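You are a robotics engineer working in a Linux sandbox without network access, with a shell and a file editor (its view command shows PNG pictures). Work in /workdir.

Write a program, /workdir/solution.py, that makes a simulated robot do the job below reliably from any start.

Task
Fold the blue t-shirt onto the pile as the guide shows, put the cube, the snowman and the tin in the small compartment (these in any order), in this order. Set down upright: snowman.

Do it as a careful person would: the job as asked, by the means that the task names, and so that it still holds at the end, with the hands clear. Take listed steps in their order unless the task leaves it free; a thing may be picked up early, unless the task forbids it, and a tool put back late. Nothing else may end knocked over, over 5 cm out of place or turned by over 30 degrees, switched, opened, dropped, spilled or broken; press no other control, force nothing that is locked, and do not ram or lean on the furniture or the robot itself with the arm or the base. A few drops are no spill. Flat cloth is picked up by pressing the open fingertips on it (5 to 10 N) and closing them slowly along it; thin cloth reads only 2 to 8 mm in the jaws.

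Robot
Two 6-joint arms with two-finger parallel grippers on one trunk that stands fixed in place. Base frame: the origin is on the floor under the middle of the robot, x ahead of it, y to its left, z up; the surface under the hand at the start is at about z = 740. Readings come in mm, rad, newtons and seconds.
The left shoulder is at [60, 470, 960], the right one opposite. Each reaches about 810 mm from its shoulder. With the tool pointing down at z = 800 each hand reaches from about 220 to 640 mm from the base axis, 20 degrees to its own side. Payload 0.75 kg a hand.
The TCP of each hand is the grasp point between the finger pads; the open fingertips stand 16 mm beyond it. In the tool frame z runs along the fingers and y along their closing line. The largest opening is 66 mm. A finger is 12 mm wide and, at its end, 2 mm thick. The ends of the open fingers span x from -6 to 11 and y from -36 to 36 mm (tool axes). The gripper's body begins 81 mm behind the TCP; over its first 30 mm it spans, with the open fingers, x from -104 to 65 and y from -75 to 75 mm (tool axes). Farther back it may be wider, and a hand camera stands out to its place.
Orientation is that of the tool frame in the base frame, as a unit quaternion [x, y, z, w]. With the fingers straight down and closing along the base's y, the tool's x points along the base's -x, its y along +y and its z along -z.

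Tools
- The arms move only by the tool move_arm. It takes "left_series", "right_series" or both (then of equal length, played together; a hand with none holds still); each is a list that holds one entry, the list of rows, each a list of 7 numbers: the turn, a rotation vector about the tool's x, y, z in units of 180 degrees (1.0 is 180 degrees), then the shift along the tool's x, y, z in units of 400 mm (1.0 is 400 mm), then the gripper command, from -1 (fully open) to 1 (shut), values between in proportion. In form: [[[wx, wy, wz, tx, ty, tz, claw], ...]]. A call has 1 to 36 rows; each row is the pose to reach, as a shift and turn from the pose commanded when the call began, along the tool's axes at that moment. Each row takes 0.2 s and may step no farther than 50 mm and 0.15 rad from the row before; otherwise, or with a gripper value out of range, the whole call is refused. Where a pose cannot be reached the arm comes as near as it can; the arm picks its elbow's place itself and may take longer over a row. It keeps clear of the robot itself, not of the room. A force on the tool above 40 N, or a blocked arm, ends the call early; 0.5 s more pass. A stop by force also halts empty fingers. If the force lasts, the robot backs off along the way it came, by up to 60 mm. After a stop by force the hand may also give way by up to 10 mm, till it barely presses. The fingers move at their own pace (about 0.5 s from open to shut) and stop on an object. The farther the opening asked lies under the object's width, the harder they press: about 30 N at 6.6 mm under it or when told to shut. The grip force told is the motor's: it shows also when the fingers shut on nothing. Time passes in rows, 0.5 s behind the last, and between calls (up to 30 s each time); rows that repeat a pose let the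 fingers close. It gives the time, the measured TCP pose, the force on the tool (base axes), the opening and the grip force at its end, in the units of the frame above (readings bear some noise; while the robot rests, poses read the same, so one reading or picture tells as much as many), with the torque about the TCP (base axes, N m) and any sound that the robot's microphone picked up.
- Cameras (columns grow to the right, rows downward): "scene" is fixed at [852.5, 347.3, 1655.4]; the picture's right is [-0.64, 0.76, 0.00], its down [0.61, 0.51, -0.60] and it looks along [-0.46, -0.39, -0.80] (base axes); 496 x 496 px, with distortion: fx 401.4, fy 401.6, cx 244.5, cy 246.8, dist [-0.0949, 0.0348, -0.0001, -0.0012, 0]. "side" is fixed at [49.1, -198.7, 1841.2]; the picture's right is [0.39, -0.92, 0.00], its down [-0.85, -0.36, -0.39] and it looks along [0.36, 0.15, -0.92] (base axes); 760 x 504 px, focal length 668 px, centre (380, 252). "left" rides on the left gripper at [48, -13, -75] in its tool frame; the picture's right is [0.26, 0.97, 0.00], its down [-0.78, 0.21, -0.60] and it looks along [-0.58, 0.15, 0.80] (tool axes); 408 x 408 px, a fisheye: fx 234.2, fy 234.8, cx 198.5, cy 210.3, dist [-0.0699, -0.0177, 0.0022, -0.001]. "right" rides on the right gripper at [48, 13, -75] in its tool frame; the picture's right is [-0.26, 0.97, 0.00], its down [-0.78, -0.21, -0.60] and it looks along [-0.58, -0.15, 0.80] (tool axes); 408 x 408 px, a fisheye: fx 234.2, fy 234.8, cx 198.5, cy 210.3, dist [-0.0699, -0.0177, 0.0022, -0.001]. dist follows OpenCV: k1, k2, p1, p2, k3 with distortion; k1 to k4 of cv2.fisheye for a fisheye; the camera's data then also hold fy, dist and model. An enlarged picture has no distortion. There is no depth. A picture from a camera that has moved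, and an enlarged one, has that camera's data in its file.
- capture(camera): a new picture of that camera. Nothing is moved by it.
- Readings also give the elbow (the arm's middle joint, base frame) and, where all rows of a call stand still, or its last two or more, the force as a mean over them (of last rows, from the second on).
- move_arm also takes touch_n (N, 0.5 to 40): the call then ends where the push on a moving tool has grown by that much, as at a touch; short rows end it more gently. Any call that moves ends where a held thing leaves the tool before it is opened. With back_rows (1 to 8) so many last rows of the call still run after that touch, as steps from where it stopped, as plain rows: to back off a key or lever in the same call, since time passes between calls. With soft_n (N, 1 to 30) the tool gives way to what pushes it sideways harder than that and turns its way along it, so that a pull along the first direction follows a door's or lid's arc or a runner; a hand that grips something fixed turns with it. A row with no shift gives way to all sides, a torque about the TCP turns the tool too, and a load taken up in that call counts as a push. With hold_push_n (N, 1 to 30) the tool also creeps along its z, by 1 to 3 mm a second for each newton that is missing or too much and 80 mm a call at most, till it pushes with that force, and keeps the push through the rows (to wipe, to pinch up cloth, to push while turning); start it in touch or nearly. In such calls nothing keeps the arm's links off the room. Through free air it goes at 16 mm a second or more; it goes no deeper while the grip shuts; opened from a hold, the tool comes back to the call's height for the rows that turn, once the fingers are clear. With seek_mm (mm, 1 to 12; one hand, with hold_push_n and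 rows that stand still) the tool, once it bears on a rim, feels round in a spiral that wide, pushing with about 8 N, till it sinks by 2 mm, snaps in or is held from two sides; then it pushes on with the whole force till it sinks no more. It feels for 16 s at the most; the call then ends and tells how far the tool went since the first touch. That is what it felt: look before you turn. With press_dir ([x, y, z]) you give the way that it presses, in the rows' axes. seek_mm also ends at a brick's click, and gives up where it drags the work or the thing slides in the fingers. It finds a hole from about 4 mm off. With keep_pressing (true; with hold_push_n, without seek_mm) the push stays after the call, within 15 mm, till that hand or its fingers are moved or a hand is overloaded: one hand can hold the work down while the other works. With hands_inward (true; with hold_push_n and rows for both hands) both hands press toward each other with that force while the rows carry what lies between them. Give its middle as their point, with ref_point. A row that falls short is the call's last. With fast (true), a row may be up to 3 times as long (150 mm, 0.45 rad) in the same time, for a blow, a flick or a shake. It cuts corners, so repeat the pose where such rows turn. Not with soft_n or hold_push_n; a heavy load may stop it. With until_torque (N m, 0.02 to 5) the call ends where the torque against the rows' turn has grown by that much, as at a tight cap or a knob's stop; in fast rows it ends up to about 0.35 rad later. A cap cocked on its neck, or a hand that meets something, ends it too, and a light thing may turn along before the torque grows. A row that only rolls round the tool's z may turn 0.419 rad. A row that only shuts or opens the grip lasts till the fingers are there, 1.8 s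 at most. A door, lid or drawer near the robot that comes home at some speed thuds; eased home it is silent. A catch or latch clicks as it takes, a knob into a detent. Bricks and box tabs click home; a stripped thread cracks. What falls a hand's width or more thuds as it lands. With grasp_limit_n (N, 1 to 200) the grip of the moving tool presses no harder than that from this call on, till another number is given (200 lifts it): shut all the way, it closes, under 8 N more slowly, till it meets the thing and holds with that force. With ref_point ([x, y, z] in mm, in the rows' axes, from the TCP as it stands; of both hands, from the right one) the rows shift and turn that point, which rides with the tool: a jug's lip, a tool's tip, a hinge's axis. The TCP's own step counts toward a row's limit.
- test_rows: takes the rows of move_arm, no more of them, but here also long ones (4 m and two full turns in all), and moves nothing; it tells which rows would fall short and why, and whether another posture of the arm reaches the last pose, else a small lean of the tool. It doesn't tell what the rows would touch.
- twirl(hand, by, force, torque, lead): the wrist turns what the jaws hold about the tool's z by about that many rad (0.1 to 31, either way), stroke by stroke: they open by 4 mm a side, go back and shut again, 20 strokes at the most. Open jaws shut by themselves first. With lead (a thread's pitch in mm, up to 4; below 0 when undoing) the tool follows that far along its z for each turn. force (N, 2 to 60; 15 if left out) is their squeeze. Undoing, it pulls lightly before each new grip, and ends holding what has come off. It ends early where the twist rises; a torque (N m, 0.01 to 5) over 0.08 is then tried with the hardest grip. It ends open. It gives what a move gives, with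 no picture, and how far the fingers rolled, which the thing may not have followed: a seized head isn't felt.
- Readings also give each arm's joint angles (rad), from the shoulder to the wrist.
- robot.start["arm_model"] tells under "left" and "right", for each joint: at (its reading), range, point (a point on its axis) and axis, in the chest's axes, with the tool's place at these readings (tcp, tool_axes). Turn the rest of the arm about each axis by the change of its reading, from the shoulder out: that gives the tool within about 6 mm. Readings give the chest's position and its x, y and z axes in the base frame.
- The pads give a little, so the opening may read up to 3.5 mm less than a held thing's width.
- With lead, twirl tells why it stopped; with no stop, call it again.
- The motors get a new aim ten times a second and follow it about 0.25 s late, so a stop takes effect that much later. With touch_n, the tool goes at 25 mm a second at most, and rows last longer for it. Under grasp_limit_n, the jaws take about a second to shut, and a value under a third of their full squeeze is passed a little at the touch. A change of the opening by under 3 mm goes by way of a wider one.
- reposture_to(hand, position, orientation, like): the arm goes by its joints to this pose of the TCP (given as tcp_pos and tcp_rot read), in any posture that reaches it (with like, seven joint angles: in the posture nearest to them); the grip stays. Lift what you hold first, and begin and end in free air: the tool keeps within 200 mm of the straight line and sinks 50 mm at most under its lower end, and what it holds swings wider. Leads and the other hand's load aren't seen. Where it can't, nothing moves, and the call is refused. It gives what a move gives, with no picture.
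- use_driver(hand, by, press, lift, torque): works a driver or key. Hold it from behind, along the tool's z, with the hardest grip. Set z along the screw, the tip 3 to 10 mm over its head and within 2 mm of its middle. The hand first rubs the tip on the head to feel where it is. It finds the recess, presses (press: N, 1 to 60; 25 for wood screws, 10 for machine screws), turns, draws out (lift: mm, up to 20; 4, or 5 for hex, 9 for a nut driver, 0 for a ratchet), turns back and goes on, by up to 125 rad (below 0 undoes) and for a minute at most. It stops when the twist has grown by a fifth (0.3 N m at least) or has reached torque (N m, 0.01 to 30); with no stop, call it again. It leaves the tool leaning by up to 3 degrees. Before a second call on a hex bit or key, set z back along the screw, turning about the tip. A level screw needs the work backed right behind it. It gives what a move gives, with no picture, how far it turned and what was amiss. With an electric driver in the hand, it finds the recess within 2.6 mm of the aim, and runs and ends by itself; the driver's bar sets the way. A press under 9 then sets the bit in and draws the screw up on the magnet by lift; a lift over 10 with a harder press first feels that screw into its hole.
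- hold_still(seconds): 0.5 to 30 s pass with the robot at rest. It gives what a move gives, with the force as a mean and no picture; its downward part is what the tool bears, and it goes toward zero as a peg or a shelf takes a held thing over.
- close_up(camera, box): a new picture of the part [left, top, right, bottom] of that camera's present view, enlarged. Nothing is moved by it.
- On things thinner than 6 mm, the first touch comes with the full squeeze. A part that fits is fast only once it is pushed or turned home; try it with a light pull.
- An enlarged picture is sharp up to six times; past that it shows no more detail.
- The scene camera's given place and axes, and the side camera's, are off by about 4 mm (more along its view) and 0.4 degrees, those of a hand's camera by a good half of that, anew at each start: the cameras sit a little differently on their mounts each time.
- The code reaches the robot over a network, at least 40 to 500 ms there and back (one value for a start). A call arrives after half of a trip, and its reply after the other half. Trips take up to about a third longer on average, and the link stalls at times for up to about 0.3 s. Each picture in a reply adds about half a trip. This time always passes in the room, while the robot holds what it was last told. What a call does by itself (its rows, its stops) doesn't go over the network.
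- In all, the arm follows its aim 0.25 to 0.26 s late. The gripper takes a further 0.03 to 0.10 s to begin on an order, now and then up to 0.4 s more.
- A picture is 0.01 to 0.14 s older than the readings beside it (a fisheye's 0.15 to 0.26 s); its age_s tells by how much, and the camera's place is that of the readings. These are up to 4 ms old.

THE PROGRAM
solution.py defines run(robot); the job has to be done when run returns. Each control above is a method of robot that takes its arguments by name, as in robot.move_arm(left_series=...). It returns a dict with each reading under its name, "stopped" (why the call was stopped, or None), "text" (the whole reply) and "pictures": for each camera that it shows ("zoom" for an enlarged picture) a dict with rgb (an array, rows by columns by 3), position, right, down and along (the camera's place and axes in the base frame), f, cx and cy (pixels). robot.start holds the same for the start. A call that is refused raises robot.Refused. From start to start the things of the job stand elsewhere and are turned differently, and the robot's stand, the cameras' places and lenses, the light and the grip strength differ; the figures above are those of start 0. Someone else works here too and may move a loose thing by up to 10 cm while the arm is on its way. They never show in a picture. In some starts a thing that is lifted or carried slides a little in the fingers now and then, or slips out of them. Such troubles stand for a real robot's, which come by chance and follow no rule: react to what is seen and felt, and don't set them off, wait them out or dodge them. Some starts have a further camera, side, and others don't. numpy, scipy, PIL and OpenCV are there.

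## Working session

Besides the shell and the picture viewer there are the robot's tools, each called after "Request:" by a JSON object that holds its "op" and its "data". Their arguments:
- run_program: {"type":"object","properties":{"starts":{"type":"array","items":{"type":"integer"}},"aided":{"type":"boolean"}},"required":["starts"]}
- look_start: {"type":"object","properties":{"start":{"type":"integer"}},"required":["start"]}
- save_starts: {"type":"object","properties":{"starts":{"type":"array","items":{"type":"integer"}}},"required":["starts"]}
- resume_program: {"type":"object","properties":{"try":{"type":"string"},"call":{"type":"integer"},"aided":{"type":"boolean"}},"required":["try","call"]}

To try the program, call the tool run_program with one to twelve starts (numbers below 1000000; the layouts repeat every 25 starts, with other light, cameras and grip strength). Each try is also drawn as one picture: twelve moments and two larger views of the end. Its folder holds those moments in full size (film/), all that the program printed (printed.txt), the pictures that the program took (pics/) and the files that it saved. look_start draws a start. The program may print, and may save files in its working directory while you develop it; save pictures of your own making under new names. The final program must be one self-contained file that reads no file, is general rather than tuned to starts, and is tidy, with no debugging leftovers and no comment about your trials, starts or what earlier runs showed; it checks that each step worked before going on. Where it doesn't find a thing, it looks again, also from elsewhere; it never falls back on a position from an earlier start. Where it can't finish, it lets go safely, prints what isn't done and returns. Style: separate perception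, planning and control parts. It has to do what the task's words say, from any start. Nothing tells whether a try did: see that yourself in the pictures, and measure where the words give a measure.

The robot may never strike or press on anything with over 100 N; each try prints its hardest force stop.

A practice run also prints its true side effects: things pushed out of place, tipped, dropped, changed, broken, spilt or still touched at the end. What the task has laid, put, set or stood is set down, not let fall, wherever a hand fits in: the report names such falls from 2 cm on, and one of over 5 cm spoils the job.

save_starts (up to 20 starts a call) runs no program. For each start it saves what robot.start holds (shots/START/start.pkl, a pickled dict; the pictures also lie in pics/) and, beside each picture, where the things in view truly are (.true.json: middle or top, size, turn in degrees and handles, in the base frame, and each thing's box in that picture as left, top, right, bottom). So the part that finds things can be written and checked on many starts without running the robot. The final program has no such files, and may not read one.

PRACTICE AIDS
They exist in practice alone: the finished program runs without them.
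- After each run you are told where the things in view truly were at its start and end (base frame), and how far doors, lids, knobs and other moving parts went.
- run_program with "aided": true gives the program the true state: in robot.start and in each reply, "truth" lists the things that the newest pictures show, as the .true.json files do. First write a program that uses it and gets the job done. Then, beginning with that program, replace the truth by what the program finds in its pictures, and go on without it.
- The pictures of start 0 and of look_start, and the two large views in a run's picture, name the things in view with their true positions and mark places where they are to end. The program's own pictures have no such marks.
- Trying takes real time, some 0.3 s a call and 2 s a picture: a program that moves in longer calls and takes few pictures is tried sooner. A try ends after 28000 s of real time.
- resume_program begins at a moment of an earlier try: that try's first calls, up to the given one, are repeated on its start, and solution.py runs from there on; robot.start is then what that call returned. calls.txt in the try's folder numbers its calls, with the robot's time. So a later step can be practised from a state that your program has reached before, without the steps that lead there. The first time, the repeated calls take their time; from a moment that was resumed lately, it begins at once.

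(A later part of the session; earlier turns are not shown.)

```bash
cd /workdir && cat src/d_things.py src/g_sight.py
```

```text
# ======================================================================================================================
# Perception: the hamper and its pile
# ======================================================================================================================

class Hamper(Frame):
    """The hamper as seen from above. Its frame runs from its middle toward the small compartment."""

    LENGTH, WIDTH, FLOOR, RIM, PILE_TOP = 320.0, 220.0, TABLE + 4, TABLE + 24, TABLE + 44
    DIVIDER, COMPARTMENT, PILE = 70.0, 114.0, -48.0

    def __init__(self, pictures, pile, table_edge, expected_angle):
        grid, levels = Grid.around(pile, 260), []
        for z in (self.RIM, TABLE):
            image, seen = grid.view(pictures, z)
            red, _, light = np.moveaxis(tints(image), -1, 0)
            seen &= grid.points(z)[..., 0] > table_edge + 6
            hidden = ~seen | grow(grow(light < np.median(light[seen]) - 1.2, -3), 6)
            levels.append(np.where(hidden, np.nan, light - 2 * np.abs(red - pictures[0].wood[0])))
        rim, normals = self.rim(8.0)

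        def contrast(pose, depth):
            """How much more the outside is like the table than the inside. A wall that shows ends on the table."""
            frame = Frame(pose[:2], pose[2])
            shows = ((frame.local(pictures[0].position) - rim) * normals).sum(1) > 0
            points = frame.world(*(rim + np.multiply.outer([depth, -depth, -depth - 4], normals)).transpose(2, 0, 1))
            outside, *inside = np.where(shows, *[grid.value(level, points) for level in levels[::-1]])
            return np.nan_to_num(np.clip(outside - np.mean(inside, 0), -0.15, 0.35)).mean()

        poses = [(*Frame(pile, angle).world(u - self.PILE, v), angle)
                 for angle in range(0, 360, 3) for u in (-16, -8, 0, 8, 16) for v in (-16, -8, 0, 8, 16)]
        best = np.array(max(poses, key=lambda pose: contrast(pose, 7.0)
                            - 0.04 * (expected_angle is not None and abs(wrap(pose[2] - expected_angle)) > 90)))
        for step, depth in ((2.0, 4.0), (1.0, 2.0), (0.4, 1.5)):
            poses = best + (np.array(list(np.ndindex(7, 7, 7))) - 3) * (step, step, step / 3)
            best = max(poses, key=lambda pose: contrast(pose, depth))
        self.contrast = contrast(best, 2.0)
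        super().__init__(best[:2], wrap(best[2] - 90) + 90)

    def distance(self, point):
        """How far a point lies outside the rim; below zero inside."""
        return (np.abs(self.local(point)) - (self.LENGTH / 2, self.WIDTH / 2)).max(-1)

    def in_compartment(self, point):
        return self.distance(point) < -10 and self.local(point)[0] > self.DIVIDER + 10

    @classmethod
    def rim(cls, pitch):
        """Points along the rim, as u and v, and the way out at each."""
        half, points, normals = np.array([cls.LENGTH, cls.WIDTH]) / 2, [], []
        for normal in np.array([(1, 0), (0, 1), (-1, 0), (0, -1)]):
            reach = np.abs(left_of(normal)) @ half
            for along in np.arange(-reach, reach, pitch):
                points.append(normal * half + along * left_of(normal))
                normals.append(normal)
        return np.array(points), np.array(normals)


def find_hamper(pictures, centre, stacked, *known):
    """Fits the hamper's rim round the pile, whose top may be its own or the shirt. Gives the better fit, or None."""
    grid, fits = Grid.around(centre, 260, 2.0), []
    own, shirt = [footprint(grid, [pictures], Hamper.PILE_TOP, colour) for colour in (PILE_COLOUR, SHIRT_COLOUR)]
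    for top in (own | shirt, own) if stacked else (own, own | shirt):
        top = filled(largest(grow(top, -4 / grid.pitch)))
        if top.sum() * grid.pitch ** 2 > 6000 and not (fits and fits[0].contrast > 0.18):
            fits.append(Hamper(pictures, grid.where(top).mean(0), *known))
    return max(fits, key=lambda fit: fit.contrast, default=None)


class Folded(Shape):
    """A folded garment's outline. Its frame runs from the middle of its bounds toward the collar."""

    LENGTH, WIDTH = 178.0, 163.0

    def __init__(self, points, angle):
        super().__init__(points, Frame(points.mean(0), angle))
        self.centre_on_sides(self.u.min() + 25, self.u.max() - 45)
        low, high = np.percentile(self.u, [0.3, 99.9])
        self.set_frame(Frame(self.frame.world((low + high) / 2, 0), self.frame.angle))
        self.length, self.width = high - low, float(np.ptp(np.percentile(self.v, [0.5, 99.5])))

    def overhangs(self, pile):
        """By how much it reaches past each edge of a pile that has this frame: fold, right side, collar, left side."""
        low, high = np.percentile(pile.local(self.points), [0.3, 99.7], axis=0)
        return np.r_[-low, high] - np.tile([self.LENGTH, self.WIDTH], 2) / 2

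    def faults(self, pile, tolerance):
        """What keeps it from lying neatly on a pile that has this frame. Its outline shows a little wider than it is."""
        overhangs = self.overhangs(pile)
        checks = {"it reaches past the pile's edge": overhangs.max() > tolerance,
                  "it falls short of the pile's edge": overhangs.min() < -tolerance,
                  "it is not of the pile's size": np.abs(overhangs[:2] + overhangs[2:] - (0, 5)).max() > tolerance,
                  "it lies askew": abs(wrap(self.frame.angle - pile.angle)) > 8,
                  "it is not square": len(self.points) < 0.8 * self.length * self.width}
        return [fault for fault, found in checks.items() if found]


def top_garment(pile, pictures, z, colour):
    """What covers the middle of the pile with this colour, or None."""
    grid = Grid.around(pile.origin, 150)
    points = grid.where(filled(largest(footprint(grid, [pictures], z, colour))))
    return Folded(points, pile.angle) if (np.abs(pile.local(points)) < 60).all(1).sum() > 2500 else None


# ======================================================================================================================
# Perception: the table's edge, the guide and the small things
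# ======================================================================================================================

def table_edge(pictures):
    """The x of the table's near edge: where, toward the robot, the light first falls off across a whole row."""
    grid, drops = Grid((165, 400), (-200, 200)), []
    for picture in pictures:
        image, seen = grid.view([picture], TABLE)
        light = np.log(image[..., 0] + 5.0)
        drops.append(np.where(seen[:-5] & seen[5:], light[:-5] - light[5:], np.nan))
    drops = np.hstack(drops)
    shares = (drops > 0.25).sum(1) / np.maximum((~np.isnan(drops)).sum(1), 100)
    return grid.corner[0] - (shares > min(0.6, 0.9 * shares.max())).argmax() - 4


def table_top(image, seen):
    """Where a top view is as light as the bare table."""
    light = tints(image, 1.5)[..., 2]
    return seen & (light > np.median(light[seen]) - 0.45)


def paint_marks(picture, distance):
    """Channels for fine blue print, blue spots smaller than a garment, and what is paler or yellower than the table."""
    tint, scale = tints(picture.rgb, 0.7), picture.focal[0] / distance
    red, yellow = np.moveaxis(tint[..., :2] - picture.wood, -1, 0)
    light = tint[..., 2] - np.percentile(tint[..., 2], 70)
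    blue = np.clip((0.55 * yellow - red - 0.04) / 0.22, 0, 1) * (light > -2.2)
    pale = np.clip((-yellow - 0.04) / 0.14, 0, 1) * np.clip(3 * (light + 1.0), 0, 1) * (1 - blue)
    warm = np.clip((yellow - 0.02) / 0.06, 0, 1) * (light > -1.2)
    deep = np.clip((-red - 0.19) / 0.12, 0, 1) * (light > -2.2)
    solid = grow(grow(deep > 0.6, -6 * scale), 6 * scale)
    _, labels, stats, _ = cv2.connectedComponentsWithStats(solid.astype(np.uint8))
    large = stats[:, cv2.CC_STAT_AREA] > 1900 * scale ** 2
    large[np.r_[labels[0], labels[-1], labels[:, 0], labels[:, -1]]] = True
    cloth = grow(solid & large[labels], 8 * scale)
    solid = grow(solid, 4 * scale)
    marks = np.dstack([blue * ~solid, deep * solid, pale * (1 - deep), warm]) * ~cloth[..., None]
    return marks.astype(np.float32)


class Guide(Frame):
    """The folding guide, a board that leans back. Its frame runs from the middle of its foot to the back."""

    WIDTH, HEIGHT, SLOPE = 420.0, 265.0, 0.5

    def __init__(self, pictures):
        grid = Grid((480, 900), (-450, 420), 2.0)
        white = np.zeros(grid.shape, bool)
        for picture in pictures:
            marks, seen = picture.sample(grid.points(TABLE + 2), paint_marks(picture, 600))
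            white |= seen & (marks[..., 2] > 0.6)
        white = largest(grow(white, -2))
        if white.sum() < 1500:
            raise Trouble("the folding guide is not in sight")
        hull = cv2.convexHull(grid.where(grow(white, 2)).astype(np.float32))[:, 0]
        sides = [(a, b) for a, b in zip(hull, np.roll(hull, -1, 0)) if abs(wrap(heading(b - a) + 90)) < 35]
        a, b = max(sides, key=lambda side: norm(side[1] - side[0]))
        super().__init__(a, heading(b - a) + 90)
        u, v = self.local(hull).T
        self.origin = self.world(0, v[u < 10].max() - self.WIDTH / 2)

    def room(self, centres, radii):
        """How far these balls stay off the board."""
        u, v = np.moveaxis(self.local(centres), -1, 0)
        height = centres[..., 2] - TABLE
        before = (self.SLOPE * height - u) / np.hypot(1, self.SLOPE)
        return (np.max([before, np.abs(v) - self.WIDTH / 2, height - self.HEIGHT], 0) - radii).min(-1)


def rings(centre, radii, axes=np.eye(3)[:2], square=False, lace=0.0, spot=0.0, pale=0.0, warm=0.0):
    """Sample points on circles or squares, as rows of: the point, the way its face looks, and a weight for each mark."""
    count = 24 if square else 14
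    angles = np.radians((np.arange(count * len(radii)) + 0.5) * 360 * (1 + (not square) * 0.382 / count) / count)
    ways = np.c_[np.cos(angles), np.sin(angles)]
    ways /= np.abs(ways).max(1, keepdims=True) if square else 1
    points = np.repeat(radii, count)[:, None] * ways @ axes + centre
    weights = np.array([lace, spot, pale, warm]) / len(points)
    return np.c_[points, np.tile([*np.cross(*axes), *weights], (len(points), 1))]


def cube_face(normal, along):
    axes, centre = np.array([along, np.cross(normal, along)], float), 18 * (UP + normal)
    return np.r_[rings(centre, [2.0, 6.0, 9.5, 12.0], axes, lace=1.5, pale=0.6),
                 rings(centre, [17.0], axes, True, lace=-1.5, pale=-0.6)]


def snowflake(centre):
    """Its six arms, and the gaps between them."""
    arm = np.array([0.02, 0, 0.008, 0])
    return np.array([[*(centre + radius * at(direction(angle), 0)), *UP, *(-arm if angle % 60 else arm)]
                     for angle in range(0, 360, 30) for radius in (8.0, 10.5, 13.0)])


class Kind:
    """A small thing: its width, its height, the height to hold it at, and the pattern that it shows from above."""

    def __init__(self, name, width, height, waist, least, pattern, square=False):
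        self.name, self.width, self.height, self.waist = name, width, height, waist
        self.least, self.pattern, self.square = least, np.vstack(pattern), square


SNOWMAN = Kind("snowman", 40.0, 62.0, 21.0, 0.7,
               [rings(54 * UP, [3.0, 7.0, 10.5], spot=0.8), rings(54 * UP, [16.0, 21.0], spot=-1.2),
                rings(19 * UP, [12.0, 17.0], spot=0.4, pale=0.4), rings(19 * UP, [25.0], pale=-0.3)])
TIN = Kind("tin", 50.0, 24.0, 20.0, 0.55, [rings(24 * UP, [6.0, 13.0, 18.0, 22.0], lace=0.7, spot=-1.0, pale=1.0),
                                           rings(24 * UP, [27.0, 31.0], spot=-1.5, pale=-1.0)])
CUBE = Kind("cube", 36.0, 36.0, 23.0, 0.45,
            [cube_face(UP, (1, 0, 0)), *[cube_face(at(direction(a), 0), UP) for a in range(0, 360, 90)],
             snowflake(36 * UP), rings(36 * UP, [8.0], spot=-0.75, pale=-0.3), rings(10 * UP, [42.0], lace=-1.0),
             rings(36 * UP, [20.0], spot=-0.75, pale=-0.8), rings(36 * UP, [14.5, 16.5], square=True, warm=0.5),
             rings(36 * UP, [19.5, 21.5], square=True, warm=-0.5)], square=True)
KINDS = (TIN, CUBE, SNOWMAN)


class Thing:
    """A small thing at that of the given places where a picture shows it best, standing on the level `floor`."""

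    def __init__(self, kind, picture, places, floor=TABLE):
        self.kind, self.floor, self.picture = kind, floor, picture
        self.marks = paint_marks(picture, norm(at(places.mean(0), floor + 30) - picture.position))
        self.xy, self.angle, self.score = self.best_fit(kind.pattern[kind.pattern[:, 5] > 0.5], places, [0.0])
        for pitch, turns in ((1.5, np.arange(0, 180, 7.5)), (0.5, np.arange(-6, 7, 2.0))):
            places = self.xy + pitch * (np.array(list(np.ndindex(9, 9))) - 4)
            self.xy, self.angle, self.score = self.best_fit(kind.pattern, places,
                                                            self.angle + turns if kind.square else [0.0])
        self.found = self.score > kind.least

    def best_fit(self, pattern, places, angles):
        fits = []
        for angle in angles:
            spin = turn(np.radians(angle) * UP).T
            bases = np.c_[places, np.full(len(places), self.floor)]
            marks, seen = self.picture.sample(bases[:, None] + pattern[:, :3] @ spin, self.marks)
            facing = np.clip(unit(self.picture.position - bases) @ (pattern[:, 3:6] @ spin).T, 0, 1)
            facing[:, pattern[:, 5] > 0.5] = 1
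            scores = ((marks * pattern[:, 6:]).sum(-1) * facing).sum(1) - 2 * (~seen).mean(1)
            fits.append((places[scores.argmax()], angle, scores.max()))
        return max(fits, key=lambda fit: fit[2])

    @property
    def waist(self):
        return at(self.xy, self.floor + self.kind.waist)
class Sight:
    """Looks at things with the hands' cameras, and keeps where they were last seen."""

    def __init__(self, rig):
        self.rig, self.things, self.shirt, self.stacked = rig, {}, None, False
        self.hamper, self.hamper_pictures, self.pile_in_hamper = None, None, ((Hamper.PILE, 0.0), 0.0)
        views = look_down(rig, np.array([420.0, 0.0]), 300, 430)
        self.edge = table_edge(views[0] + views[1])
        rig.guide = Guide(look_down(rig, np.array([600.0, -40.0]), 280, 400, ("left",))[0])
        self.near = float(np.clip(self.edge + 10, np.clip(rig.guide.origin[0] - 355, 275, 285), 322))
        self.middle = np.array([self.near + 170, 0.0])

    def obstacles(self, but=None):
        things = [thing for kind, thing in self.things.items() if kind is not but]
        return Obstacles(self.rig.guide, things, self.shirt, self.hamper)

    def see_shirt(self, z=TABLE + 4):
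        for shift in ((0, 0), (0, -170), (0, 170), (-120, 0)):
            centre = self.middle + shift
            try:
                views = look_down(self.rig, centre, 290, 430, HANDS, (2, 1))
                self.shirt = Shirt(Grid.around(centre, 290), views, z)
                return self.shirt
            except Trouble as trouble:
                last = trouble
        raise last

    def see_hamper(self, expected=None):
        """Looks with the right hand, from the expected x, y and heading on, till it is right above the hamper."""
        *first, angle = expected or (*self.hamper.origin, self.hamper.angle)
        places = [np.add(first, shift) for shift in ((0, 0), (0, 0), (0, -130), (0, 130), (90, 0), (-90, 0))]
        for centre in places:
            pictures = look_down(self.rig, centre, 225, 400, ("right",))[0]
            hamper = find_hamper(pictures, centre, self.stacked, self.edge, angle)
            if hamper is None:
                continue
            places[1][:] = hamper.origin
            if hamper.contrast > 0.1 and (norm(hamper.origin - centre) < 45 or centre is not places[0]):
                self.hamper, self.hamper_pictures = hamper, pictures
                return hamper
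        raise Trouble("the hamper is not in sight")

    @property
    def pile(self):
        """The pile's frame; it goes along with the hamper."""
        offset, twist = self.pile_in_hamper
        return Frame(self.hamper.world(*offset), self.hamper.angle + twist)

    def measure_pile(self):
        """Takes the pile's place from the last look at the hamper."""
        top = top_garment(self.pile, self.hamper_pictures, Hamper.PILE_TOP - 8, PILE_COLOUR)
        if top is None:
            raise Trouble("the pile is not in sight")
        self.pile_in_hamper = self.hamper.local(top.frame.origin), top.frame.angle - self.hamper.angle
        return top.frame

    def stacked_shirt(self):
        """The shirt as it lay on the pile at the last look at the hamper, or None."""
        shirt = top_garment(self.pile, self.hamper_pictures, Hamper.PILE_TOP + 12, SHIRT_COLOUR)
        self.stacked = shirt is not None
        return shirt

    def best_sighting(self, kind, pictures, centre, radius, floor=TABLE, skip=()):
        grid = Grid.around(centre, radius, 4.0)
        places = grid.points(floor)
        keep = (places[..., 0] > self.edge) & (self.rig.guide.room(places[..., None, :], np.zeros(1)) > 10)
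        for point in skip:
            keep &= np.linalg.norm(places[..., :2] - point, axis=-1) > 45
        if self.stacked:
            keep &= np.linalg.norm(places[..., :2] - self.pile.origin, axis=-1) > 110
        keep[0, 0] = True
        return max((Thing(kind, picture, places[keep][:, :2], floor) for picture in pictures),
                   key=lambda thing: thing.score)

    def see_closely(self, kinds, centre, floor=TABLE, hand="left"):
        """Looks from close above for one of these kinds of things. Gives the thing, or None."""
        for _ in range(3):
            pictures = look_down(self.rig, centre, 85, 250, (hand,))[0]
            thing = max((self.best_sighting(kind, pictures, centre, 45, floor) for kind in kinds),
                        key=lambda thing: thing.score / thing.kind.least)
            if norm(thing.xy - centre) < 30 or thing.score < 0.6 * thing.kind.least:
                break
            centre = thing.xy
        if not thing.found:
            return None
        self.things[thing.kind] = thing
        return thing

    def search(self, kinds, first=()):
        """Looks over the table from one place after another, and closely at what might be one of these things."""
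        missing = list(kinds)
        shifts = ((20, 220), (-70, 60), (60, 420), (130, 80), (-90, 330), (0, -120), (0, 560))
        for centre in [*first, *(self.middle + shifts)]:
            pictures = look_down(self.rig, centre, 250, 400, ("left",), (2, 2))[0]
            checked = [thing.xy for kind, thing in self.things.items() if kind not in missing]
            for _ in range(5):
                guess = max((self.best_sighting(kind, pictures, centre, 230, skip=checked) for kind in KINDS),
                            key=lambda thing: thing.score)
                if guess.score < 0.22:
                    break
                thing = self.see_closely(KINDS, guess.xy)
                checked.append(guess.xy)
                missing = [kind for kind in missing if not thing or kind is not thing.kind]
                if not missing:
                    return
        raise Trouble(f"the {missing[0].name} is not in sight")

    def see_thing(self, kind):
        last = self.things[kind]
        if not self.see_closely([kind], last.xy, last.floor):
            self.search([kind], [last.xy])
        return self.things[kind]
```

```bash
cd /workdir && cat src/e_plan1.py
```

```text
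# ======================================================================================================================
# Planning: the shirt
# ======================================================================================================================

HEAP_AREA, SPREAD_AREA = 31000, 48000
FOLD_LINE, CUFF_AT = 72.0, np.array([234.0, 176.0])


def corner_grip(shirt, corner, depth=13.0, opening=36.0, slack=45.0, pitch=0.0):
    """Closes across a corner of the cloth."""
    inward = shirt.inward(corner)
    grip = Grip(corner + depth * inward, heading(inward) + 90, opening, slack, pitch=pitch)
    grip.inward = inward
    return grip


def hanging_grip(shirt, corner):
    return corner_grip(shirt, corner, 17.0, 46.0, slack=30.0, pitch=22.0)


def tip_grips(shirt, hand, hamper):
    """Where a hand may take the shirt to hang it, the best first: what sticks out, rather on its own side."""
    middle, bias = shirt.points.mean(0), SIDE[hand] * (0.25 if len(shirt.points) < HEAP_AREA else 0.8)
    tips = sorted((tip for tip, _ in shirt.tips()), key=lambda tip: -bias * (tip - middle)[1] - norm(tip - middle))
    return [hanging_grip(shirt, tip) for tip in [tip for tip in tips if hamper.distance(tip) > 25] or tips]


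def cuff_grips(shirt, halved, hamper):
    """The cuffs that show, each with the hand that has to hold it for the shirt to come to lie face down."""
    grips = []
    for lower, upper in shirt.cuffs() if len(shirt.points) > HEAP_AREA else []:
        corner = shirt.on_outline(lower)[0]
        right = corner[1] < shirt.points[:, 1].mean() if halved else (upper > lower) != shirt.print_shows
        if hamper.distance(corner) > 25 and shirt.sticks_out(lower, upper):
            grips.append(("right" if right else "left", hanging_grip(shirt, corner)))
    return sorted(grips, key=lambda choice: choice[0] != "right")


def sleeve_grips(shirt):
    """A cuff that shows, and the corner that the outline reaches from there after both shoulders' length."""
    for lower, upper in shirt.cuffs():
        sense, size = np.sign(upper - lower), len(shirt.outline)
        ends = [index for index in upper + sense * np.arange(370, 490) if shirt.is_corner(index, 45)]
        if ends:
            pair = sorted(shirt.on_outline(lower, max(ends, key=lambda end: shirt.bends[end % size])), key=lambda c: -c[1])
            if norm(pair[0] - pair[1]) > 260:
                return dict(zip(HANDS, [corner_grip(shirt, corner) for corner in pair]))
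    return None


def trailing_corner(shirt, side):
    """Of a shirt dragged away from one side: where to take the end that trails, and whether a cuff lies flat there."""
    last = shirt.outline[(side * shirt.outline[:, 1]).argmax()]
    for index in sorted((a for a, _ in shirt.corners(38)), key=lambda a: -shirt.outline[a, 0]):
        run, end = shirt.straight_run(index, side, 95)
        before, corner, after = shirt.on_outline(index - 40 * side, index, index + 47 * side)
        square = 70 < side * wrap(heading(after - corner) - heading(corner - before)) < 100
        if side * (last - corner)[1] < 15 and square and 47 < run < 92:
            return shirt.on_outline(index + side * (run if end > 0 else min(run - 20, 45)))[0], True
    return last, False


def folded_shoulder_grips(shirt):
    """With the shoulders folded down over the body, toward the robot: the sleeves' top edges beside the body."""
    frame, grips = shirt.frame, {}
    for side in (1, -1):
        tucked = shirt.sleeve_step(side) > 1.5
        v = side * (shirt.width / 2 + (12 if tucked else 17))
        slope = np.nan_to_num(shirt.along(v + side * 8)[0] - shirt.along(v - side * 4)[0]) / 12
        inward = unit(frame.along - side * frame.across * np.clip(slope, -0.3, 0.35))
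        grips["left" if side * frame.across[1] > 0 else "right"] = Grip.on_edge(
            frame.world(shirt.along(v)[0], v), inward, 14 if tucked else 17, slack=15)
    return grips if all(np.isfinite(grip.point).all() for grip in grips.values()) else None


def open_shoulder_grips(shirt):
    """With the collar in the outline, on the side away from the robot: the sleeves' top edges beyond the seams."""
    tips, grips = shirt.collar(), {}
    if not tips or abs(wrap(heading(np.diff(shirt.on_outline(*tips), axis=0)[0]) - 90)) > 70:
        return None
    for hand, tip in zip(("right", "left"), tips):
        index = tip + SIDE[hand] * (shirt.straight_run(tip, SIDE[hand], 126, 70)[0] - 14)
        before, edge, after = shirt.on_outline(index - 12, index, index + 12)
        grips[hand] = Grip.on_edge(edge, left_of(unit(after - before)), 16, slack=20)
    return grips


def arc(arm, start, end, height, count=8, twist=(0.0, 0.0, 0.0)):
    """Steps along half an ellipse, on which the hand also makes a turn, given as a vector in degrees."""
    steps = []
    for share in np.arange(1, count + 1) / count:
        position = start + (end - start) * (1 - np.cos(np.pi * share)) / 2 + UP * height * np.sin(np.pi * share)
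        steps.append(reachable(arm.chain, position, turn(np.radians(twist) * share) @ arm.rotation, speed=150))
    return steps


def cuff_grip(shirt, side):
    """The outermost end of a sleeve of the flat shirt."""
    sleeve = shirt.sleeve(side)
    u = sleeve[(side * sleeve[:, 1]).argmax(), 0] - 16
    edge = shirt.frame.world(u, shirt.across(u)[(1 + side) // 2])
    return Grip.on_edge(edge, -side * shirt.frame.across, 22, slack=10, scoop=22)


def cuff_fold_steps(arm, shirt, grip, side, line):
    """Takes a cuff over the shirt, so that its side follows and comes to lie along the fold line.

    A sleeve straightens as it is drawn, so the cuff is mirrored from nearer to where it lies on a taut shirt.
    """
    seen = shirt.frame.local(grip.end) * (1, side)
    u, v = seen + np.clip(CUFF_AT - seen, -9, 9)
    end = shirt.frame.world(u + 10, side * (2 * line + 4 - v))
    return arc(arm, at(grip.end, TABLE + 3), at(end, TABLE + 14.5 - 2.5 * side), 0.58 * (v - line))


def hem_grip(shirt, side):
    """The shirt's side at a corner of the hem."""
    u = shirt.u[(side * shirt.v - 0.4 * shirt.u).argmax()] + 14
    edge = shirt.frame.world(u, shirt.across(u)[(1 + side) // 2])
    return Grip.on_edge(edge, -side * shirt.frame.across, 17, slack=10, scoop=15, yaw=shirt.frame.angle)


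def hem_fold_steps(arm, shirt, grip, side, line):
    """Takes a corner of the hem over the fold line, far enough to stay there; the fingers turn with it."""
    v = side * shirt.frame.local(grip.end)[1]
    end = shirt.frame.world(14, side * min(2 * line - 8 - v, line - 30))
    return arc(arm, at(grip.end, TABLE + 3), at(end, TABLE + 9), 42, 6, side * 32 * at(shirt.frame.along, 0))


def matching_fold_line(shirt, side):
    """With one side folded in: the fold line for the other, which makes up for most of what the first is off."""
    edge = side * np.nanmean([shirt.across(u)[(1 + side) // 2] for u in (30, 110, 190, 270)])
    return FOLD_LINE + np.clip(0.8 * np.nan_to_num(FOLD_LINE - 1.5 - edge), -8, 8)


def collar_grips(shirt):
    """The shoulders to both sides of the collar, once the sides are folded in."""
    frame, grips = shirt.frame, {}
    for hand, edge in zip(("right", "left"), shirt.across(shirt.length - 45)):
        v, inward = SIDE[hand] * min(abs(edge) - 8, 70), direction(frame.angle + 180 + SIDE[hand] * 30)
        grips[hand] = Grip.on_edge(frame.world(shirt.along(v)[1], v), inward, 21, slack=10)
    return grips


def length_fold_steps(arms, shirt, grips):
    """Takes the shoulders over to the hem and a little past it, as far as the robot's stand leaves room."""
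    places, ways = {hand: shirt.frame.local(grip.end) for hand, grip in grips.items()}, {}
    ends = {hand: shirt.frame.world(shirt.length - 42 - u, v) for hand, (u, v) in places.items()}
    cramped = max(nearest_x(90) - min(end[0] for end in ends.values()), 0)
    for hand, grip in grips.items():
        end = at(ends[hand] + cramped * shirt.frame.along, TABLE + 18)
        ways[hand] = arc(arms[hand], at(grip.end, TABLE + 3), end, 85, 12, -SIDE[hand] * 50 * UP)
    return kept_apart(arms, ways)


class Carry:
    """Takes the folded shirt up by its sides at the collar's end, and lays it on the pile from the fold on.

    The packet's frame runs from the collar to the fold, the pile's from its middle to the collar. The fingers reach in
    past the hem's sides, which lie hidden at the two points `hem`.
    """

    SCOOP, STEEP, FOLD_AT, DRIFT = 30.0, 75.0, -86.0, 4.0

    def __init__(self, packet, hem, table_edge):
        self.frame = frame = packet.frame
        self.fold = np.mean([packet.u[side * packet.v > 40].max() for side in (1, -1)]) - 2
        u = max(np.nanmean([packet.along(v)[0] for v in (-60, 60)]) + 24, frame.local(hem)[:, 0].mean() - 8,
                frame.local((table_edge + 18, frame.origin[1]))[0])
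        self.reach, self.grips = self.fold - u, {}
        sides = np.array([packet.across(u + shift) for shift in (-4, 0, 4)])
        if np.isnan(sides).any():
            raise Trouble("the folded t-shirt has no straight sides")
        for hand, edge, hidden in zip(("right", "left"), np.median(sides, 0), np.sort(frame.local(hem)[:, 1])):
            bite = np.clip(SIDE[hand] * (edge - hidden) + 20, 27, 46)
            self.grips[hand] = Grip.on_edge(frame.world(u, edge), -SIDE[hand] * frame.across, bite, 8, slack=0,
                                            scoop=self.SCOOP, yaw=frame.angle)
        self.opening = max(grip.opening for grip in self.grips.values())

    def step(self, arm, position, slope, spin):
        """The hand turns with the cloth's slope, and by `spin` about the vertical."""
        side, angle = SIDE[arm.name], self.frame.angle + spin
        slant = np.radians(self.SCOOP + 18 * np.sin(np.radians(slope))) * at(direction(angle + 90 - side * 90), 0)
        return reachable(arm.chain, position, turn(-slant) @ tool(angle + 0.8 * side * slope), speed=140)

    def steps(self, arms, pile):
        spin, level, ways = wrap(pile.angle - self.frame.angle - 180), Hamper.PILE_TOP, {}
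        run, rise = self.reach * direction(self.STEEP)
        for hand, grip in self.grips.items():
            arm, way = arms[hand], []
            v = self.frame.local(grip.end)[1]
            aim = -v - self.DRIFT
            for slope in np.linspace(0, self.STEEP, 8)[1:]:
                u, z = np.array([self.reach, self.reach - 2]) * direction(slope)
                way.append(self.step(arm, at(self.frame.world(self.fold - u, v), TABLE + 5 + z), slope, 0))
            high = level + rise + 22
            ends = at(self.frame.world(self.fold - run, v), high), at(pile.world(self.FOLD_AT + 8, aim), high)
            for share in np.r_[(1 - np.cos(np.linspace(0, np.pi, 15))) / 2, 1, 1, 1]:
                way.append(self.step(arm, ends[0] + share * (ends[1] - ends[0]), self.STEEP, share * spin))
            for slope in np.linspace(self.STEEP, 0, 8):
                u, z = np.array([self.reach, self.reach - 6]) * direction(slope)
                position = at(pile.world(self.FOLD_AT + u - 18 * (slope / self.STEEP) ** 2, aim), level + 8 + z)
                way.append(self.step(arm, position, slope, spin))
            ways[hand] = way
        return kept_apart(arms, ways)


def take_back_grip(shirt, pile):
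    """The middle of that part of the shirt which lies on the pile."""
    points = shirt.points[(np.abs(pile.local(shirt.points)) < 60).all(1)]
    middle = points[np.linalg.norm(points - points.mean(0), axis=1).argmin()]
    return Grip(middle, pile.angle + 90, 50, 45, Hamper.PILE_TOP + 4)


def pat_steps(arm, pile):
    """The open fingertips press the shirt flat on the pile, at one place after another."""
    steps = []
    for u, v in ((48, 24), (0, 24), (-48, 24), (-48, -24), (0, -24), (48, -24)):
        low = at(pile.world(u, v), Hamper.PILE_TOP + 5)
        rotation = eased(arm.chain, low, leaned(arm.chain, low, tool(pile.angle - 180)))
        steps += [Step(low + 56 * UP, rotation, 56), Step(low, speed=110), Step(seconds=0.3), Step(low + 56 * UP)]
    return steps


# ======================================================================================================================
# Planning: the hamper and the small things
# ======================================================================================================================

def slide_steps(arm, hamper, poses):
    """For a hand that holds the hamper's divider: the Steps that take the hamper through poses of x, y and heading."""
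    last, steps = np.array([*hamper.origin, hamper.angle]), []
    for pose in np.array(poses, float):
        count = int(max(norm(pose[:2] - last[:2]) / 18, abs(pose[2] - last[2]) / 7)) + 2
        for x, y, angle in np.linspace(last, pose, count + 1)[1:]:
            position = at(Frame((x, y), angle).world(Hamper.DIVIDER, 0), TABLE + 12)
            yaw = yaw_of(arm.rotation) + angle - hamper.angle
            steps.append(Step(position, eased(arm.chain, position, leaned(arm.chain, position, tool(yaw)))))
        last = pose
    return steps


class Obstacles:
    """What stands about on the table, as upright posts in rows of x, y, radius and the height of the top."""

    def __init__(self, guide, things=(), shirt=None, hamper=None):
        posts = [(*thing.xy, thing.kind.width * (0.68 if thing.kind.square else 0.5), thing.floor + thing.kind.height)
                 for thing in things]
        if shirt is not None:
            posts += [(*point, 4.0, TABLE + 50) for point in shirt.outline[::10]]
        if hamper is not None:
            posts += [(*point, 1.0, Hamper.RIM) for point in hamper.world(*Hamper.rim(12.0)[0].T)]
            posts += [(*hamper.world(Hamper.DIVIDER, v), 1.0, Hamper.RIM) for v in range(-108, 109, 12)]
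            posts += [(*hamper.world(Hamper.PILE + 85, v), 6.0, Hamper.PILE_TOP + 30) for v in range(-80, 81, 10)]
        self.guide, self.posts = guide, np.array(posts + [(0.0, 0.0, 0.0, 0.0)])

    def room(self, centres, radii):
        """How far a set of balls stays off the posts, the guide and the table."""
        aside = np.linalg.norm(centres[:, None, :2] - self.posts[:, :2], axis=-1) - self.posts[:, 2]
        above = centres[:, None, 2] - self.posts[:, 3]
        rooms = np.where(above > 0, np.hypot(np.maximum(aside, 0), above), aside) - radii[:, None]
        return min(rooms.min(), self.guide.room(centres, radii), (centres[:, 2] - radii).min() - TABLE + 8)

    def hand_room(self, chain, position, rotation, opening):
        centres, radii = chain.balls(position, rotation)
        fingers = np.array([(0, side * (opening / 2 + 1 + back / 8), -back) for side in (-1, 1) for back in (3, 20, 40)])
        return self.room(np.r_[position + fingers @ rotation.T, centres[1:]], np.r_[[4.0, 6.0, 9.0] * 2, radii[1:]])

    def highest_between(self, start, end, margin):
        line = np.linspace(start[:2], end[:2], 30)
        aside = np.linalg.norm(line[:, None] - self.posts[:, :2], axis=-1).min(0) - self.posts[:, 2]
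        return np.max(self.posts[aside < margin, 3], initial=TABLE)


class Transfer:
    """How a hand takes a thing and sets it down at one of several spots, leaning alike at both so it stays upright.

    A spot is a point on the floor there with the yaws that the hand may have.
    """

    PAST_WAIST = 8.0

    def __init__(self, chain, thing, spots, obstacles):
        self.chain, self.thing, self.obstacles = chain, thing, obstacles
        self.opening, self.release = min(OPEN, thing.kind.width + 26), thing.kind.width + 9
        yaws = thing.angle + np.arange(0, 360, 90 if thing.kind.square else 15)
        plans = []
        for pitch in np.arange(0, 51, 5.0):
            take = min((self.pose(thing.waist, yaw, pitch, self.opening) for yaw in yaws), key=lambda pose: pose[0])
            puts = [self.pose(spot + thing.kind.waist * UP, yaw, pitch, self.release, self.errand(spot))
                    for spot, choice in spots for yaw in choice]
            put = min(puts, key=lambda pose: pose[0])
            plans.append((take[0] + put[0] + 0.6 * pitch, take[1:], put[1:]))
        self.cost, self.take, self.put = min(plans, key=lambda plan: plan[0])
        self.goal = self.put[0] - self.PAST_WAIST * self.put[1][:, 2] - thing.kind.waist * UP

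    def errand(self, spot):
        climb = self.obstacles.highest_between(self.thing.xy, spot, 60) - TABLE
        return 0.02 * norm(spot[:2] - self.thing.xy) + 0.2 * climb

    def pose(self, waist, yaw, pitch, opening, cost=0.0):
        """The cost, the position and the rotation for holding a thing's waist."""
        rotation = tool(yaw, pitch)
        position = waist + self.PAST_WAIST * rotation[:, 2]
        strain = self.chain.strain(np.array([position, position + 70 * UP]), np.array([rotation[:, 2]] * 2)).max()
        roll = abs(wrap(yaw - bearing(self.chain, position)))
        cost += 20 * max(strain + 3, 0) + 0.06 * roll + 3 * max(0, roll - 120)
        if cost < 400:
            cost += 4 * max(9 - self.obstacles.hand_room(self.chain, position, rotation, opening), 0)
        return cost, position, rotation

    def carry_steps(self):
        """Low over the table and whatever lies between, turning only about the vertical."""
        (start, first), (end, last) = self.take, self.put
        rise = self.obstacles.highest_between(start, end, 60) + 14 - self.thing.floor
        toward = [bearing(self.chain, position) for position in (start, end)]
        yaws = [angle + wrap(yaw_of(rotation) - angle) for angle, rotation in zip(toward, (first, last))]
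        steps = []
        for share in np.linspace(0, 1, 9):
            position = at(start + share * (end - start), start[2] + rise)
            rotation = turn(np.radians(share * (yaws[1] - yaws[0])) * UP) @ first
            steps.append(Step(position, eased(self.chain, position, rotation), speed=140))
        return steps


def parking_spots(chain, bare, grid, obstacles, least_x):
    """Spots on bare wood at the left, out of the way of the folding."""
    free = grow(bare, -40 / grid.pitch)
    points = table_points((max(least_x, 290), 601), (355, 571), 30)
    return [(point, [bearing(chain, point) + twist for twist in (-45, 0, 45)]) for point in points
            if grid.value(free, point) and obstacles.room(point[None] + 12 * UP, np.zeros(1)) > 19
            and (np.linalg.norm(obstacles.posts[:, :2] - point[:2], axis=1) > 100).all()
            and obstacles.guide.room(point[None], np.zeros(1)) > 80]


def compartment_spot(hamper, kind):
    """The things stand in a row along the small compartment; the fingers close along that row."""
    u, v = {TIN: (0, 62), CUBE: (6, -2), SNOWMAN: (2, -64)}[kind]
    return at(hamper.world(Hamper.COMPARTMENT + u, v), Hamper.FLOOR), [hamper.angle, hamper.angle + 180]
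```

```bash
cd /workdir && cat src/f_control.py src/g_setup.py
```

```text
# ======================================================================================================================
# Control
# ======================================================================================================================

class Halted(Trouble):
    """A move that ended early."""


class Arm:
    """Turns true poses of one hand into commands, making up for the sag and the friction of its soft joints."""

    FRICTION = np.radians([0.17, 0.74, 0.58, 0.08, 0.15, 0.46])
    COMPLIANCE = np.array([2.5, 2.0, 4.5, 40.0, 25.0, 40.0]) * 1e-3
    DROOP = np.radians([0.0, 0.2, -0.4, 0.0, 0.0, 0.0])
    REVERSAL = np.radians(0.15)

    def __init__(self, name, start):
        self.name = name
        self.chain = Chain(start["arm_model"][name], np.array(start["chest position"]))
        self.read(start)
        self.calibration = Calibration(self.chain, self.q, Picture(start["pictures"][name]))
        self.opening, self.least_gap, self.synced = self.gap, None, False
        self.restart()

    def read(self, reply):
        self.q = np.array(reply[self.name + "_joint angles"])[Chain.JOINTS]
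        self.gap = reply[self.name + "_opening"]
        self.force = np.array(reply[self.name + "_wrist_force"])

    def sag(self, q):
        return self.DROOP + self.COMPLIANCE * self.chain.weight_torques(q)

    def restart(self):
        """Takes the present readings for the aim, when the last command is not known."""
        self.aim_q, self.sliding, self.trim, self.press = self.q.copy(), np.zeros(6), np.zeros(6), 0.0
        self.position, self.rotation = self.pose()
        self.command = self.chain.forward(self.q - self.sag(self.q))[:2]

    def pose(self):
        return self.calibration.pose(self.q)

    def aim(self, position, rotation, press):
        """The command that takes the hand on to this pose."""
        q = self.calibration.readings(position, rotation, self.aim_q)
        self.sliding = np.clip(self.sliding + (q - self.aim_q) / self.REVERSAL, -1, 1)
        self.aim_q, self.position, self.rotation, self.press = q, position, rotation, press
        lead = self.FRICTION * self.sliding - self.sag(q) + self.trim
        if press:
            lead -= self.COMPLIANCE * self.chain.jacobian(q)[2][2] * press / 1000
        return self.chain.forward(q + lead)[:2]

    def row(self, command, opening):
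        (tip, rot), (new_tip, new_rot) = self.command, command
        shift = (new_tip - TIP * new_rot[:, 2] - tip + TIP * rot[:, 2]) @ rot
        claw = np.clip(1 - 2 * opening / OPEN, -1, 1)
        return [float(v) for v in (*turn_vector(rot.T @ new_rot) / np.pi, *shift / 400, claw)]


class Rig:
    """Both arms and the cameras."""

    ROW_SHIFT, ROW_TURN, CALL_ROWS, SMALL_SHORTFALL = 49.0, 0.147, 36, 15.0

    def __init__(self, robot):
        self.robot = robot
        self.arms = {hand: Arm(hand, robot.start) for hand in HANDS}
        self.scene = Picture(robot.start["pictures"]["scene"])
        self.hand_cameras = {hand: Picture(robot.start["pictures"][hand]) for hand in HANDS}
        self.table, self.wood, self.guide = TableMap(self.scene), {}, None

    def call(self, control, **arguments):
        """Uses one of the robot's controls, and keeps the arms' readings."""
        try:
            reply = getattr(self.robot, control)(**arguments)
        except self.robot.Refused as refusal:
            for arm in self.arms.values():
                arm.restart()
                arm.synced = False
            raise Trouble(f"{control} was refused: {refusal}") from refusal
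        if control not in ("capture", "close_up"):
            for arm in self.arms.values():
                arm.read(reply)
        return reply

    def wait(self, seconds=0.5):
        self.call("hold_still", seconds=seconds)

    def swing(self, hand, position, rotation):
        """Goes by the joints to a pose in free air. After it the arm's command is known exactly."""
        arm = self.arms[hand]
        q = arm.calibration.readings(np.array(position, float), rotation, posture_guess(arm.chain, position, rotation))
        tip, rot = arm.chain.forward(q - arm.sag(q))[:2]
        self.call("reposture_to", hand=hand, position=(tip - TIP * rot[:, 2]).tolist(),
                  orientation=Rotation.from_matrix(rot).as_quat().tolist(), like=np.insert(q, 2, 0.0).tolist())
        arm.restart()
        arm.command, arm.synced = (tip, rot), True

    def move(self, ease=True, **steps):
        """Plays one Step or a list of them for each hand named; the hands pass their n-th steps together."""
        steps = {hand: way if isinstance(way, list) else [way] for hand, way in steps.items()}
        count = max(map(len, steps.values()))
        rows = []
        for k in range(count):
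            now = {hand: way[k] if k < len(way) else Step(press=way[-1].press) for hand, way in steps.items()}
            rows += self.interpolate(now, ease and k == count - 1)
        while rows:
            rows = self.within_limits(rows)
            rows = rows[self.play(rows[:self.CALL_ROWS]):]

    def travel(self, **steps):
        """Takes empty hands to a Step each: together, or one after the other where they would come too close."""
        def crowding(order):
            poses, total = {hand: (arm.position, arm.rotation) for hand, arm in self.arms.items()}, 0.0
            for group in order:
                starts = dict(poses)
                for u in np.linspace(0.1, 1, 10):
                    for hand in group:
                        (position, rotation), step = starts[hand], steps[hand]
                        poses[hand] = (position + u * (step.position - position),
                                       rotation @ turn(u * turn_vector(rotation.T @ step.rotation)))
                    total = max(total, 30 - clearance(self.arms, poses))
            return total + 3 * len(order)

        hands = list(steps)
        for group in min([hands], [[hand] for hand in hands], [[hand] for hand in hands[::-1]], key=crowding):
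            self.move(**{hand: steps[hand] for hand in group})

    def glide(self, speed=225.0, lean=0.0, then=(), **ways):
        """Takes hands smoothly through lists of (position, yaw) and then through Steps; they lean to keep apart."""
        options = []
        for more in (0, 10, 20, 30, 40):
            steps = glide_steps(self.arms, ways, speed, lean + more)
            options.append((self.least_room(steps), steps))
            if options[-1][0] > 12:
                break
        steps = max(options, key=lambda option: option[0])[1]
        self.move(not then, **{hand: way + list(then) for hand, way in steps.items()})

    def least_room(self, steps):
        rooms = []
        for row in zip(*steps.values()):
            poses = {hand: (arm.position, arm.rotation) for hand, arm in self.arms.items()}
            poses.update({hand: (step.position, step.rotation) for hand, step in zip(steps, row)})
            rooms.append(clearance(self.arms, poses))
        return min(rooms)

    def interpolate(self, steps, ease):
        spans, count = {}, 1.0
        for hand, step in steps.items():
            arm = self.arms[hand]
            shift = np.zeros(3) if step.position is None else step.position - arm.position
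            twist = np.zeros(3) if step.rotation is None else turn_vector(arm.rotation.T @ step.rotation)
            opening = arm.opening if step.opening is None else step.opening
            spans[hand] = arm.position, shift, arm.rotation, twist, arm.opening, opening, arm.press, step.press
            count = max(count, norm(shift) / step.speed / ROW_SECONDS, norm(twist) / ROW_EASY_TURN,
                        step.seconds / ROW_SECONDS)
        count = int(np.ceil(count - 0.05))
        shares = list(np.arange(1, count + 1) / count)
        if ease and max(norm(span[1]) + 200 * norm(span[3]) for span in spans.values()) > 12 * count:
            shares.insert(-1, 1 - 0.25 / count)
        rows = []
        for u in shares:
            rows.append({})
            for hand, (position, shift, rotation, twist, open_from, open_to, press_from, press_to) in spans.items():
                arm = self.arms[hand]
                arm.opening = open_from + u * (open_to - open_from)
                press = press_from + u * (press_to - press_from)
                rows[-1][hand] = arm.aim(position + u * shift, rotation @ turn(u * twist), press), arm.opening
        return rows

    def within_limits(self, rows):
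        """Splits the rows that step farther than the robot allows."""
        last, result = {hand: self.arms[hand].command for hand in rows[0]}, []
        for row in rows:
            moves, parts = {}, 1
            for hand, ((tip, rot), _) in row.items():
                moves[hand] = tip - last[hand][0], turn_vector(last[hand][1].T @ rot)
                shift = moves[hand][0] - TIP * (rot[:, 2] - last[hand][1][:, 2])
                parts = max(parts, norm(shift) / self.ROW_SHIFT, norm(moves[hand][1]) / self.ROW_TURN)
            parts = int(np.ceil(parts))
            for u in np.arange(1, parts + 1) / parts:
                result.append({hand: ((last[hand][0] + u * shift, last[hand][1] @ turn(u * twist)), row[hand][1])
                               for hand, (shift, twist) in moves.items()})
            last = {hand: row[hand][0] for hand in row}
        return result

    def play(self, rows):
        """Sends rows to the robot and tells how many it got through. A slip or a small shortfall is no halt."""
        arms = [self.arms[hand] for hand in rows[0]]
        series = {arm.name + "_series": [[arm.row(*row[arm.name]) for row in rows]] for arm in arms}
        reply = self.call("move_arm", **series)
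        stopped = reply["stopped"]
        slip = re.search(r"row (\d+).*left the tool", stopped or "")
        done, reason = int(slip[1]) if slip else len(rows), None if slip else stopped
        short = re.findall(r"((left|right).*?row (\d+).*short by ([\d.]+) mm and ([\d.]+) rad.*)", reply["text"])
        for line, _, row, shift, angle in short:
            done = min(done, int(row))
            reason = line if float(shift) + 100 * float(angle) > self.SMALL_SHORTFALL else reason
        for arm in arms:
            arm.command = rows[max(done, 1) - 1][arm.name][0]
            if stopped or arm.name in [hand for _, hand, *_ in short]:
                arm.command, arm.synced = arm.chain.forward(arm.q if stopped else arm.q - arm.sag(arm.q))[:2], False
        for arm in self.arms.values():
            if arm.least_gap is not None and arm.gap < arm.least_gap:
                arm.least_gap, reason = None, f"the {arm.name} hand lost its hold"
        if not reason:
            return max(done, 1)
        self.wait()
        for arm in arms:
            command = arm.command
            arm.restart()
            arm.command = command
        raise Halted(reason)

    def trim(self, *hands):
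        """At rest in free air: lets the next commands make up for what the hand is still off its aim."""
        for hand in hands:
            arm = self.arms[hand]
            arm.trim = arm.trim + arm.aim_q - arm.q

    def hand_picture(self, hand, box=None):
        """A picture from a hand at rest, with the camera's true pose."""
        reply = self.call("close_up", camera=hand, box=box) if box else self.call("capture", camera=hand)
        picture = Picture(reply["pictures"]["zoom" if box else hand], self.wood.get(hand))
        picture.position, picture.axes = self.arms[hand].calibration.camera(self.arms[hand].q)
        return picture

    def recalibrate(self):
        fit_sightings(self.table, [arm.calibration for arm in self.arms.values()])
        for arm in self.arms.values():
            arm.position, arm.rotation = arm.calibration.pose(arm.aim_q)

    def learn_wood(self, camera, pictures):
        """Notes the tint that bare wood has to a camera."""
        image, seen = Grid((300, 600), (-150, 450), 2.0).view(pictures, TABLE)
        self.wood[camera] = wood_tint(tints(image), seen)[:2]
        for picture in pictures:
            picture.wood = self.wood[camera]

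    def scene_pictures(self, points, tile):
        """Enlarged scene pictures, each of at most `tile` pixels of the whole view, that cover these points."""
        size = np.array(self.scene.rgb.shape[1::-1])
        pixels = np.clip(self.scene.project(points), 0, size - 1)
        low, high = pixels.min(0), pixels.max(0)
        counts = np.maximum(np.ceil((high - low) / tile), 1).astype(int)
        span = max(((high - low) / counts).max(), 40)
        pictures = []
        for cell in np.ndindex(*counts):
            centre = low + (np.array(cell) + 0.5) * (high - low) / counts
            if (np.abs(pixels - centre) <= span / 2 + 1).all(1).any():
                box = np.r_[np.maximum(centre - 0.53 * span, 0), np.minimum(centre + 0.53 * span + 1, size)]
                reply = self.call("close_up", camera="scene", box=[int(v) for v in box])
                pictures.append(Picture(reply["pictures"]["zoom"], self.wood.get("scene")))
        return pictures


# ======================================================================================================================
# The job: getting to know the table and the arms
# ======================================================================================================================

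def table_points(x_range, y_range, pitch):
    return Grid(x_range, y_range, pitch).points(TABLE).reshape(-1, 3)


def rest(rig, hand):
    """Takes a hand out of the scene camera's view of the work."""
    work = table_points((250, 700), (-550, 450), 40)
    rig.swing(hand, *rest_pose(rig.arms[hand].chain, hand, rig.scene.position, work))


def map_table(rig):
    for hand in HANDS:
        rest(rig, hand)
    pictures = rig.scene_pictures(table_points((180, 820), (-620, 680), 20), 110)
    rig.table.add(pictures)
    rig.learn_wood("scene", pictures)
    return pictures


def calibrate(rig, hand):
    """Shows the hand's camera the table from varied poses, and learns from that how the arm's readings are off."""
    arm = rig.arms[hand]
    poses = calibration_poses(arm.chain, hand)
    rig.swing(hand, poses[0][0] + 50 * UP, poses[0][1])
    pictures = []
    for position, rotation in poses:
        rig.move(**{hand: Step(position, rotation)})
        rig.wait()
        first = len(arm.calibration.sightings) < 2
        pictures.append(rig.hand_picture(hand))
        sighting = rig.table.locate(pictures[-1], (35, 12, 4) if first else (10, 4))
        if sighting:
            arm.calibration.note(arm.q, *sighting)
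            rig.recalibrate()
        if len(arm.calibration.sightings) >= 8:
            break
    rig.learn_wood(hand, pictures)
    if len(arm.calibration.sightings) < 4:
        raise Trouble(f"the {hand} hand's camera does not find its place over the table")


def hand_views(rig, hand, points, tiles=(1, 1)):
    """Enlarged pictures from a hand at rest, in columns and rows, that cover these points as far as it sees them."""
    whole = rig.hand_cameras[hand]
    whole.position, whole.axes = rig.arms[hand].calibration.camera(rig.arms[hand].q)
    size, overlap = np.array(whole.rgb.shape[1::-1]), 3 if tiles[1] == 1 else 16
    pixels = np.clip(whole.project(points), 8, size - 8)
    low, span = pixels.min(0), np.ptp(pixels, axis=0) / tiles
    boxes = [np.r_[np.maximum(low + cell * span - overlap, 0), np.minimum(low + (cell + 1) * span + overlap, size)]
             for cell in map(np.array, np.ndindex(*tiles))]
    return [rig.hand_picture(hand, [int(v) for v in box]) for box in boxes]


def look_down(rig, centre, radius, height=420.0, hands=HANDS, tiles=(1, 1)):
    """Empty hands look down at a part of the table. Gives each one's pictures."""
    closest = 170 if len(hands) > 1 else 0
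    poses = {hand: view_pose(rig.arms[hand].chain, centre, height, closest, rig.guide) for hand in hands}
    for hand, arm in rig.arms.items():
        if hand not in hands and arm.least_gap is None and SIDE[hand] * arm.position[1] < 300:
            stand_by(rig, hand)
    rig.travel(**{hand: Step(*pose, OPEN) for hand, pose in poses.items()})
    for hand in hands:
        if not rig.arms[hand].synced:
            rig.swing(hand, *poses[hand])
    rig.wait()
    ring = np.array([at(centre[:2] + radius * direction(a), TABLE) for a in range(0, 360, 20)])
    return [hand_views(rig, hand, ring, tiles) for hand in hands]
```

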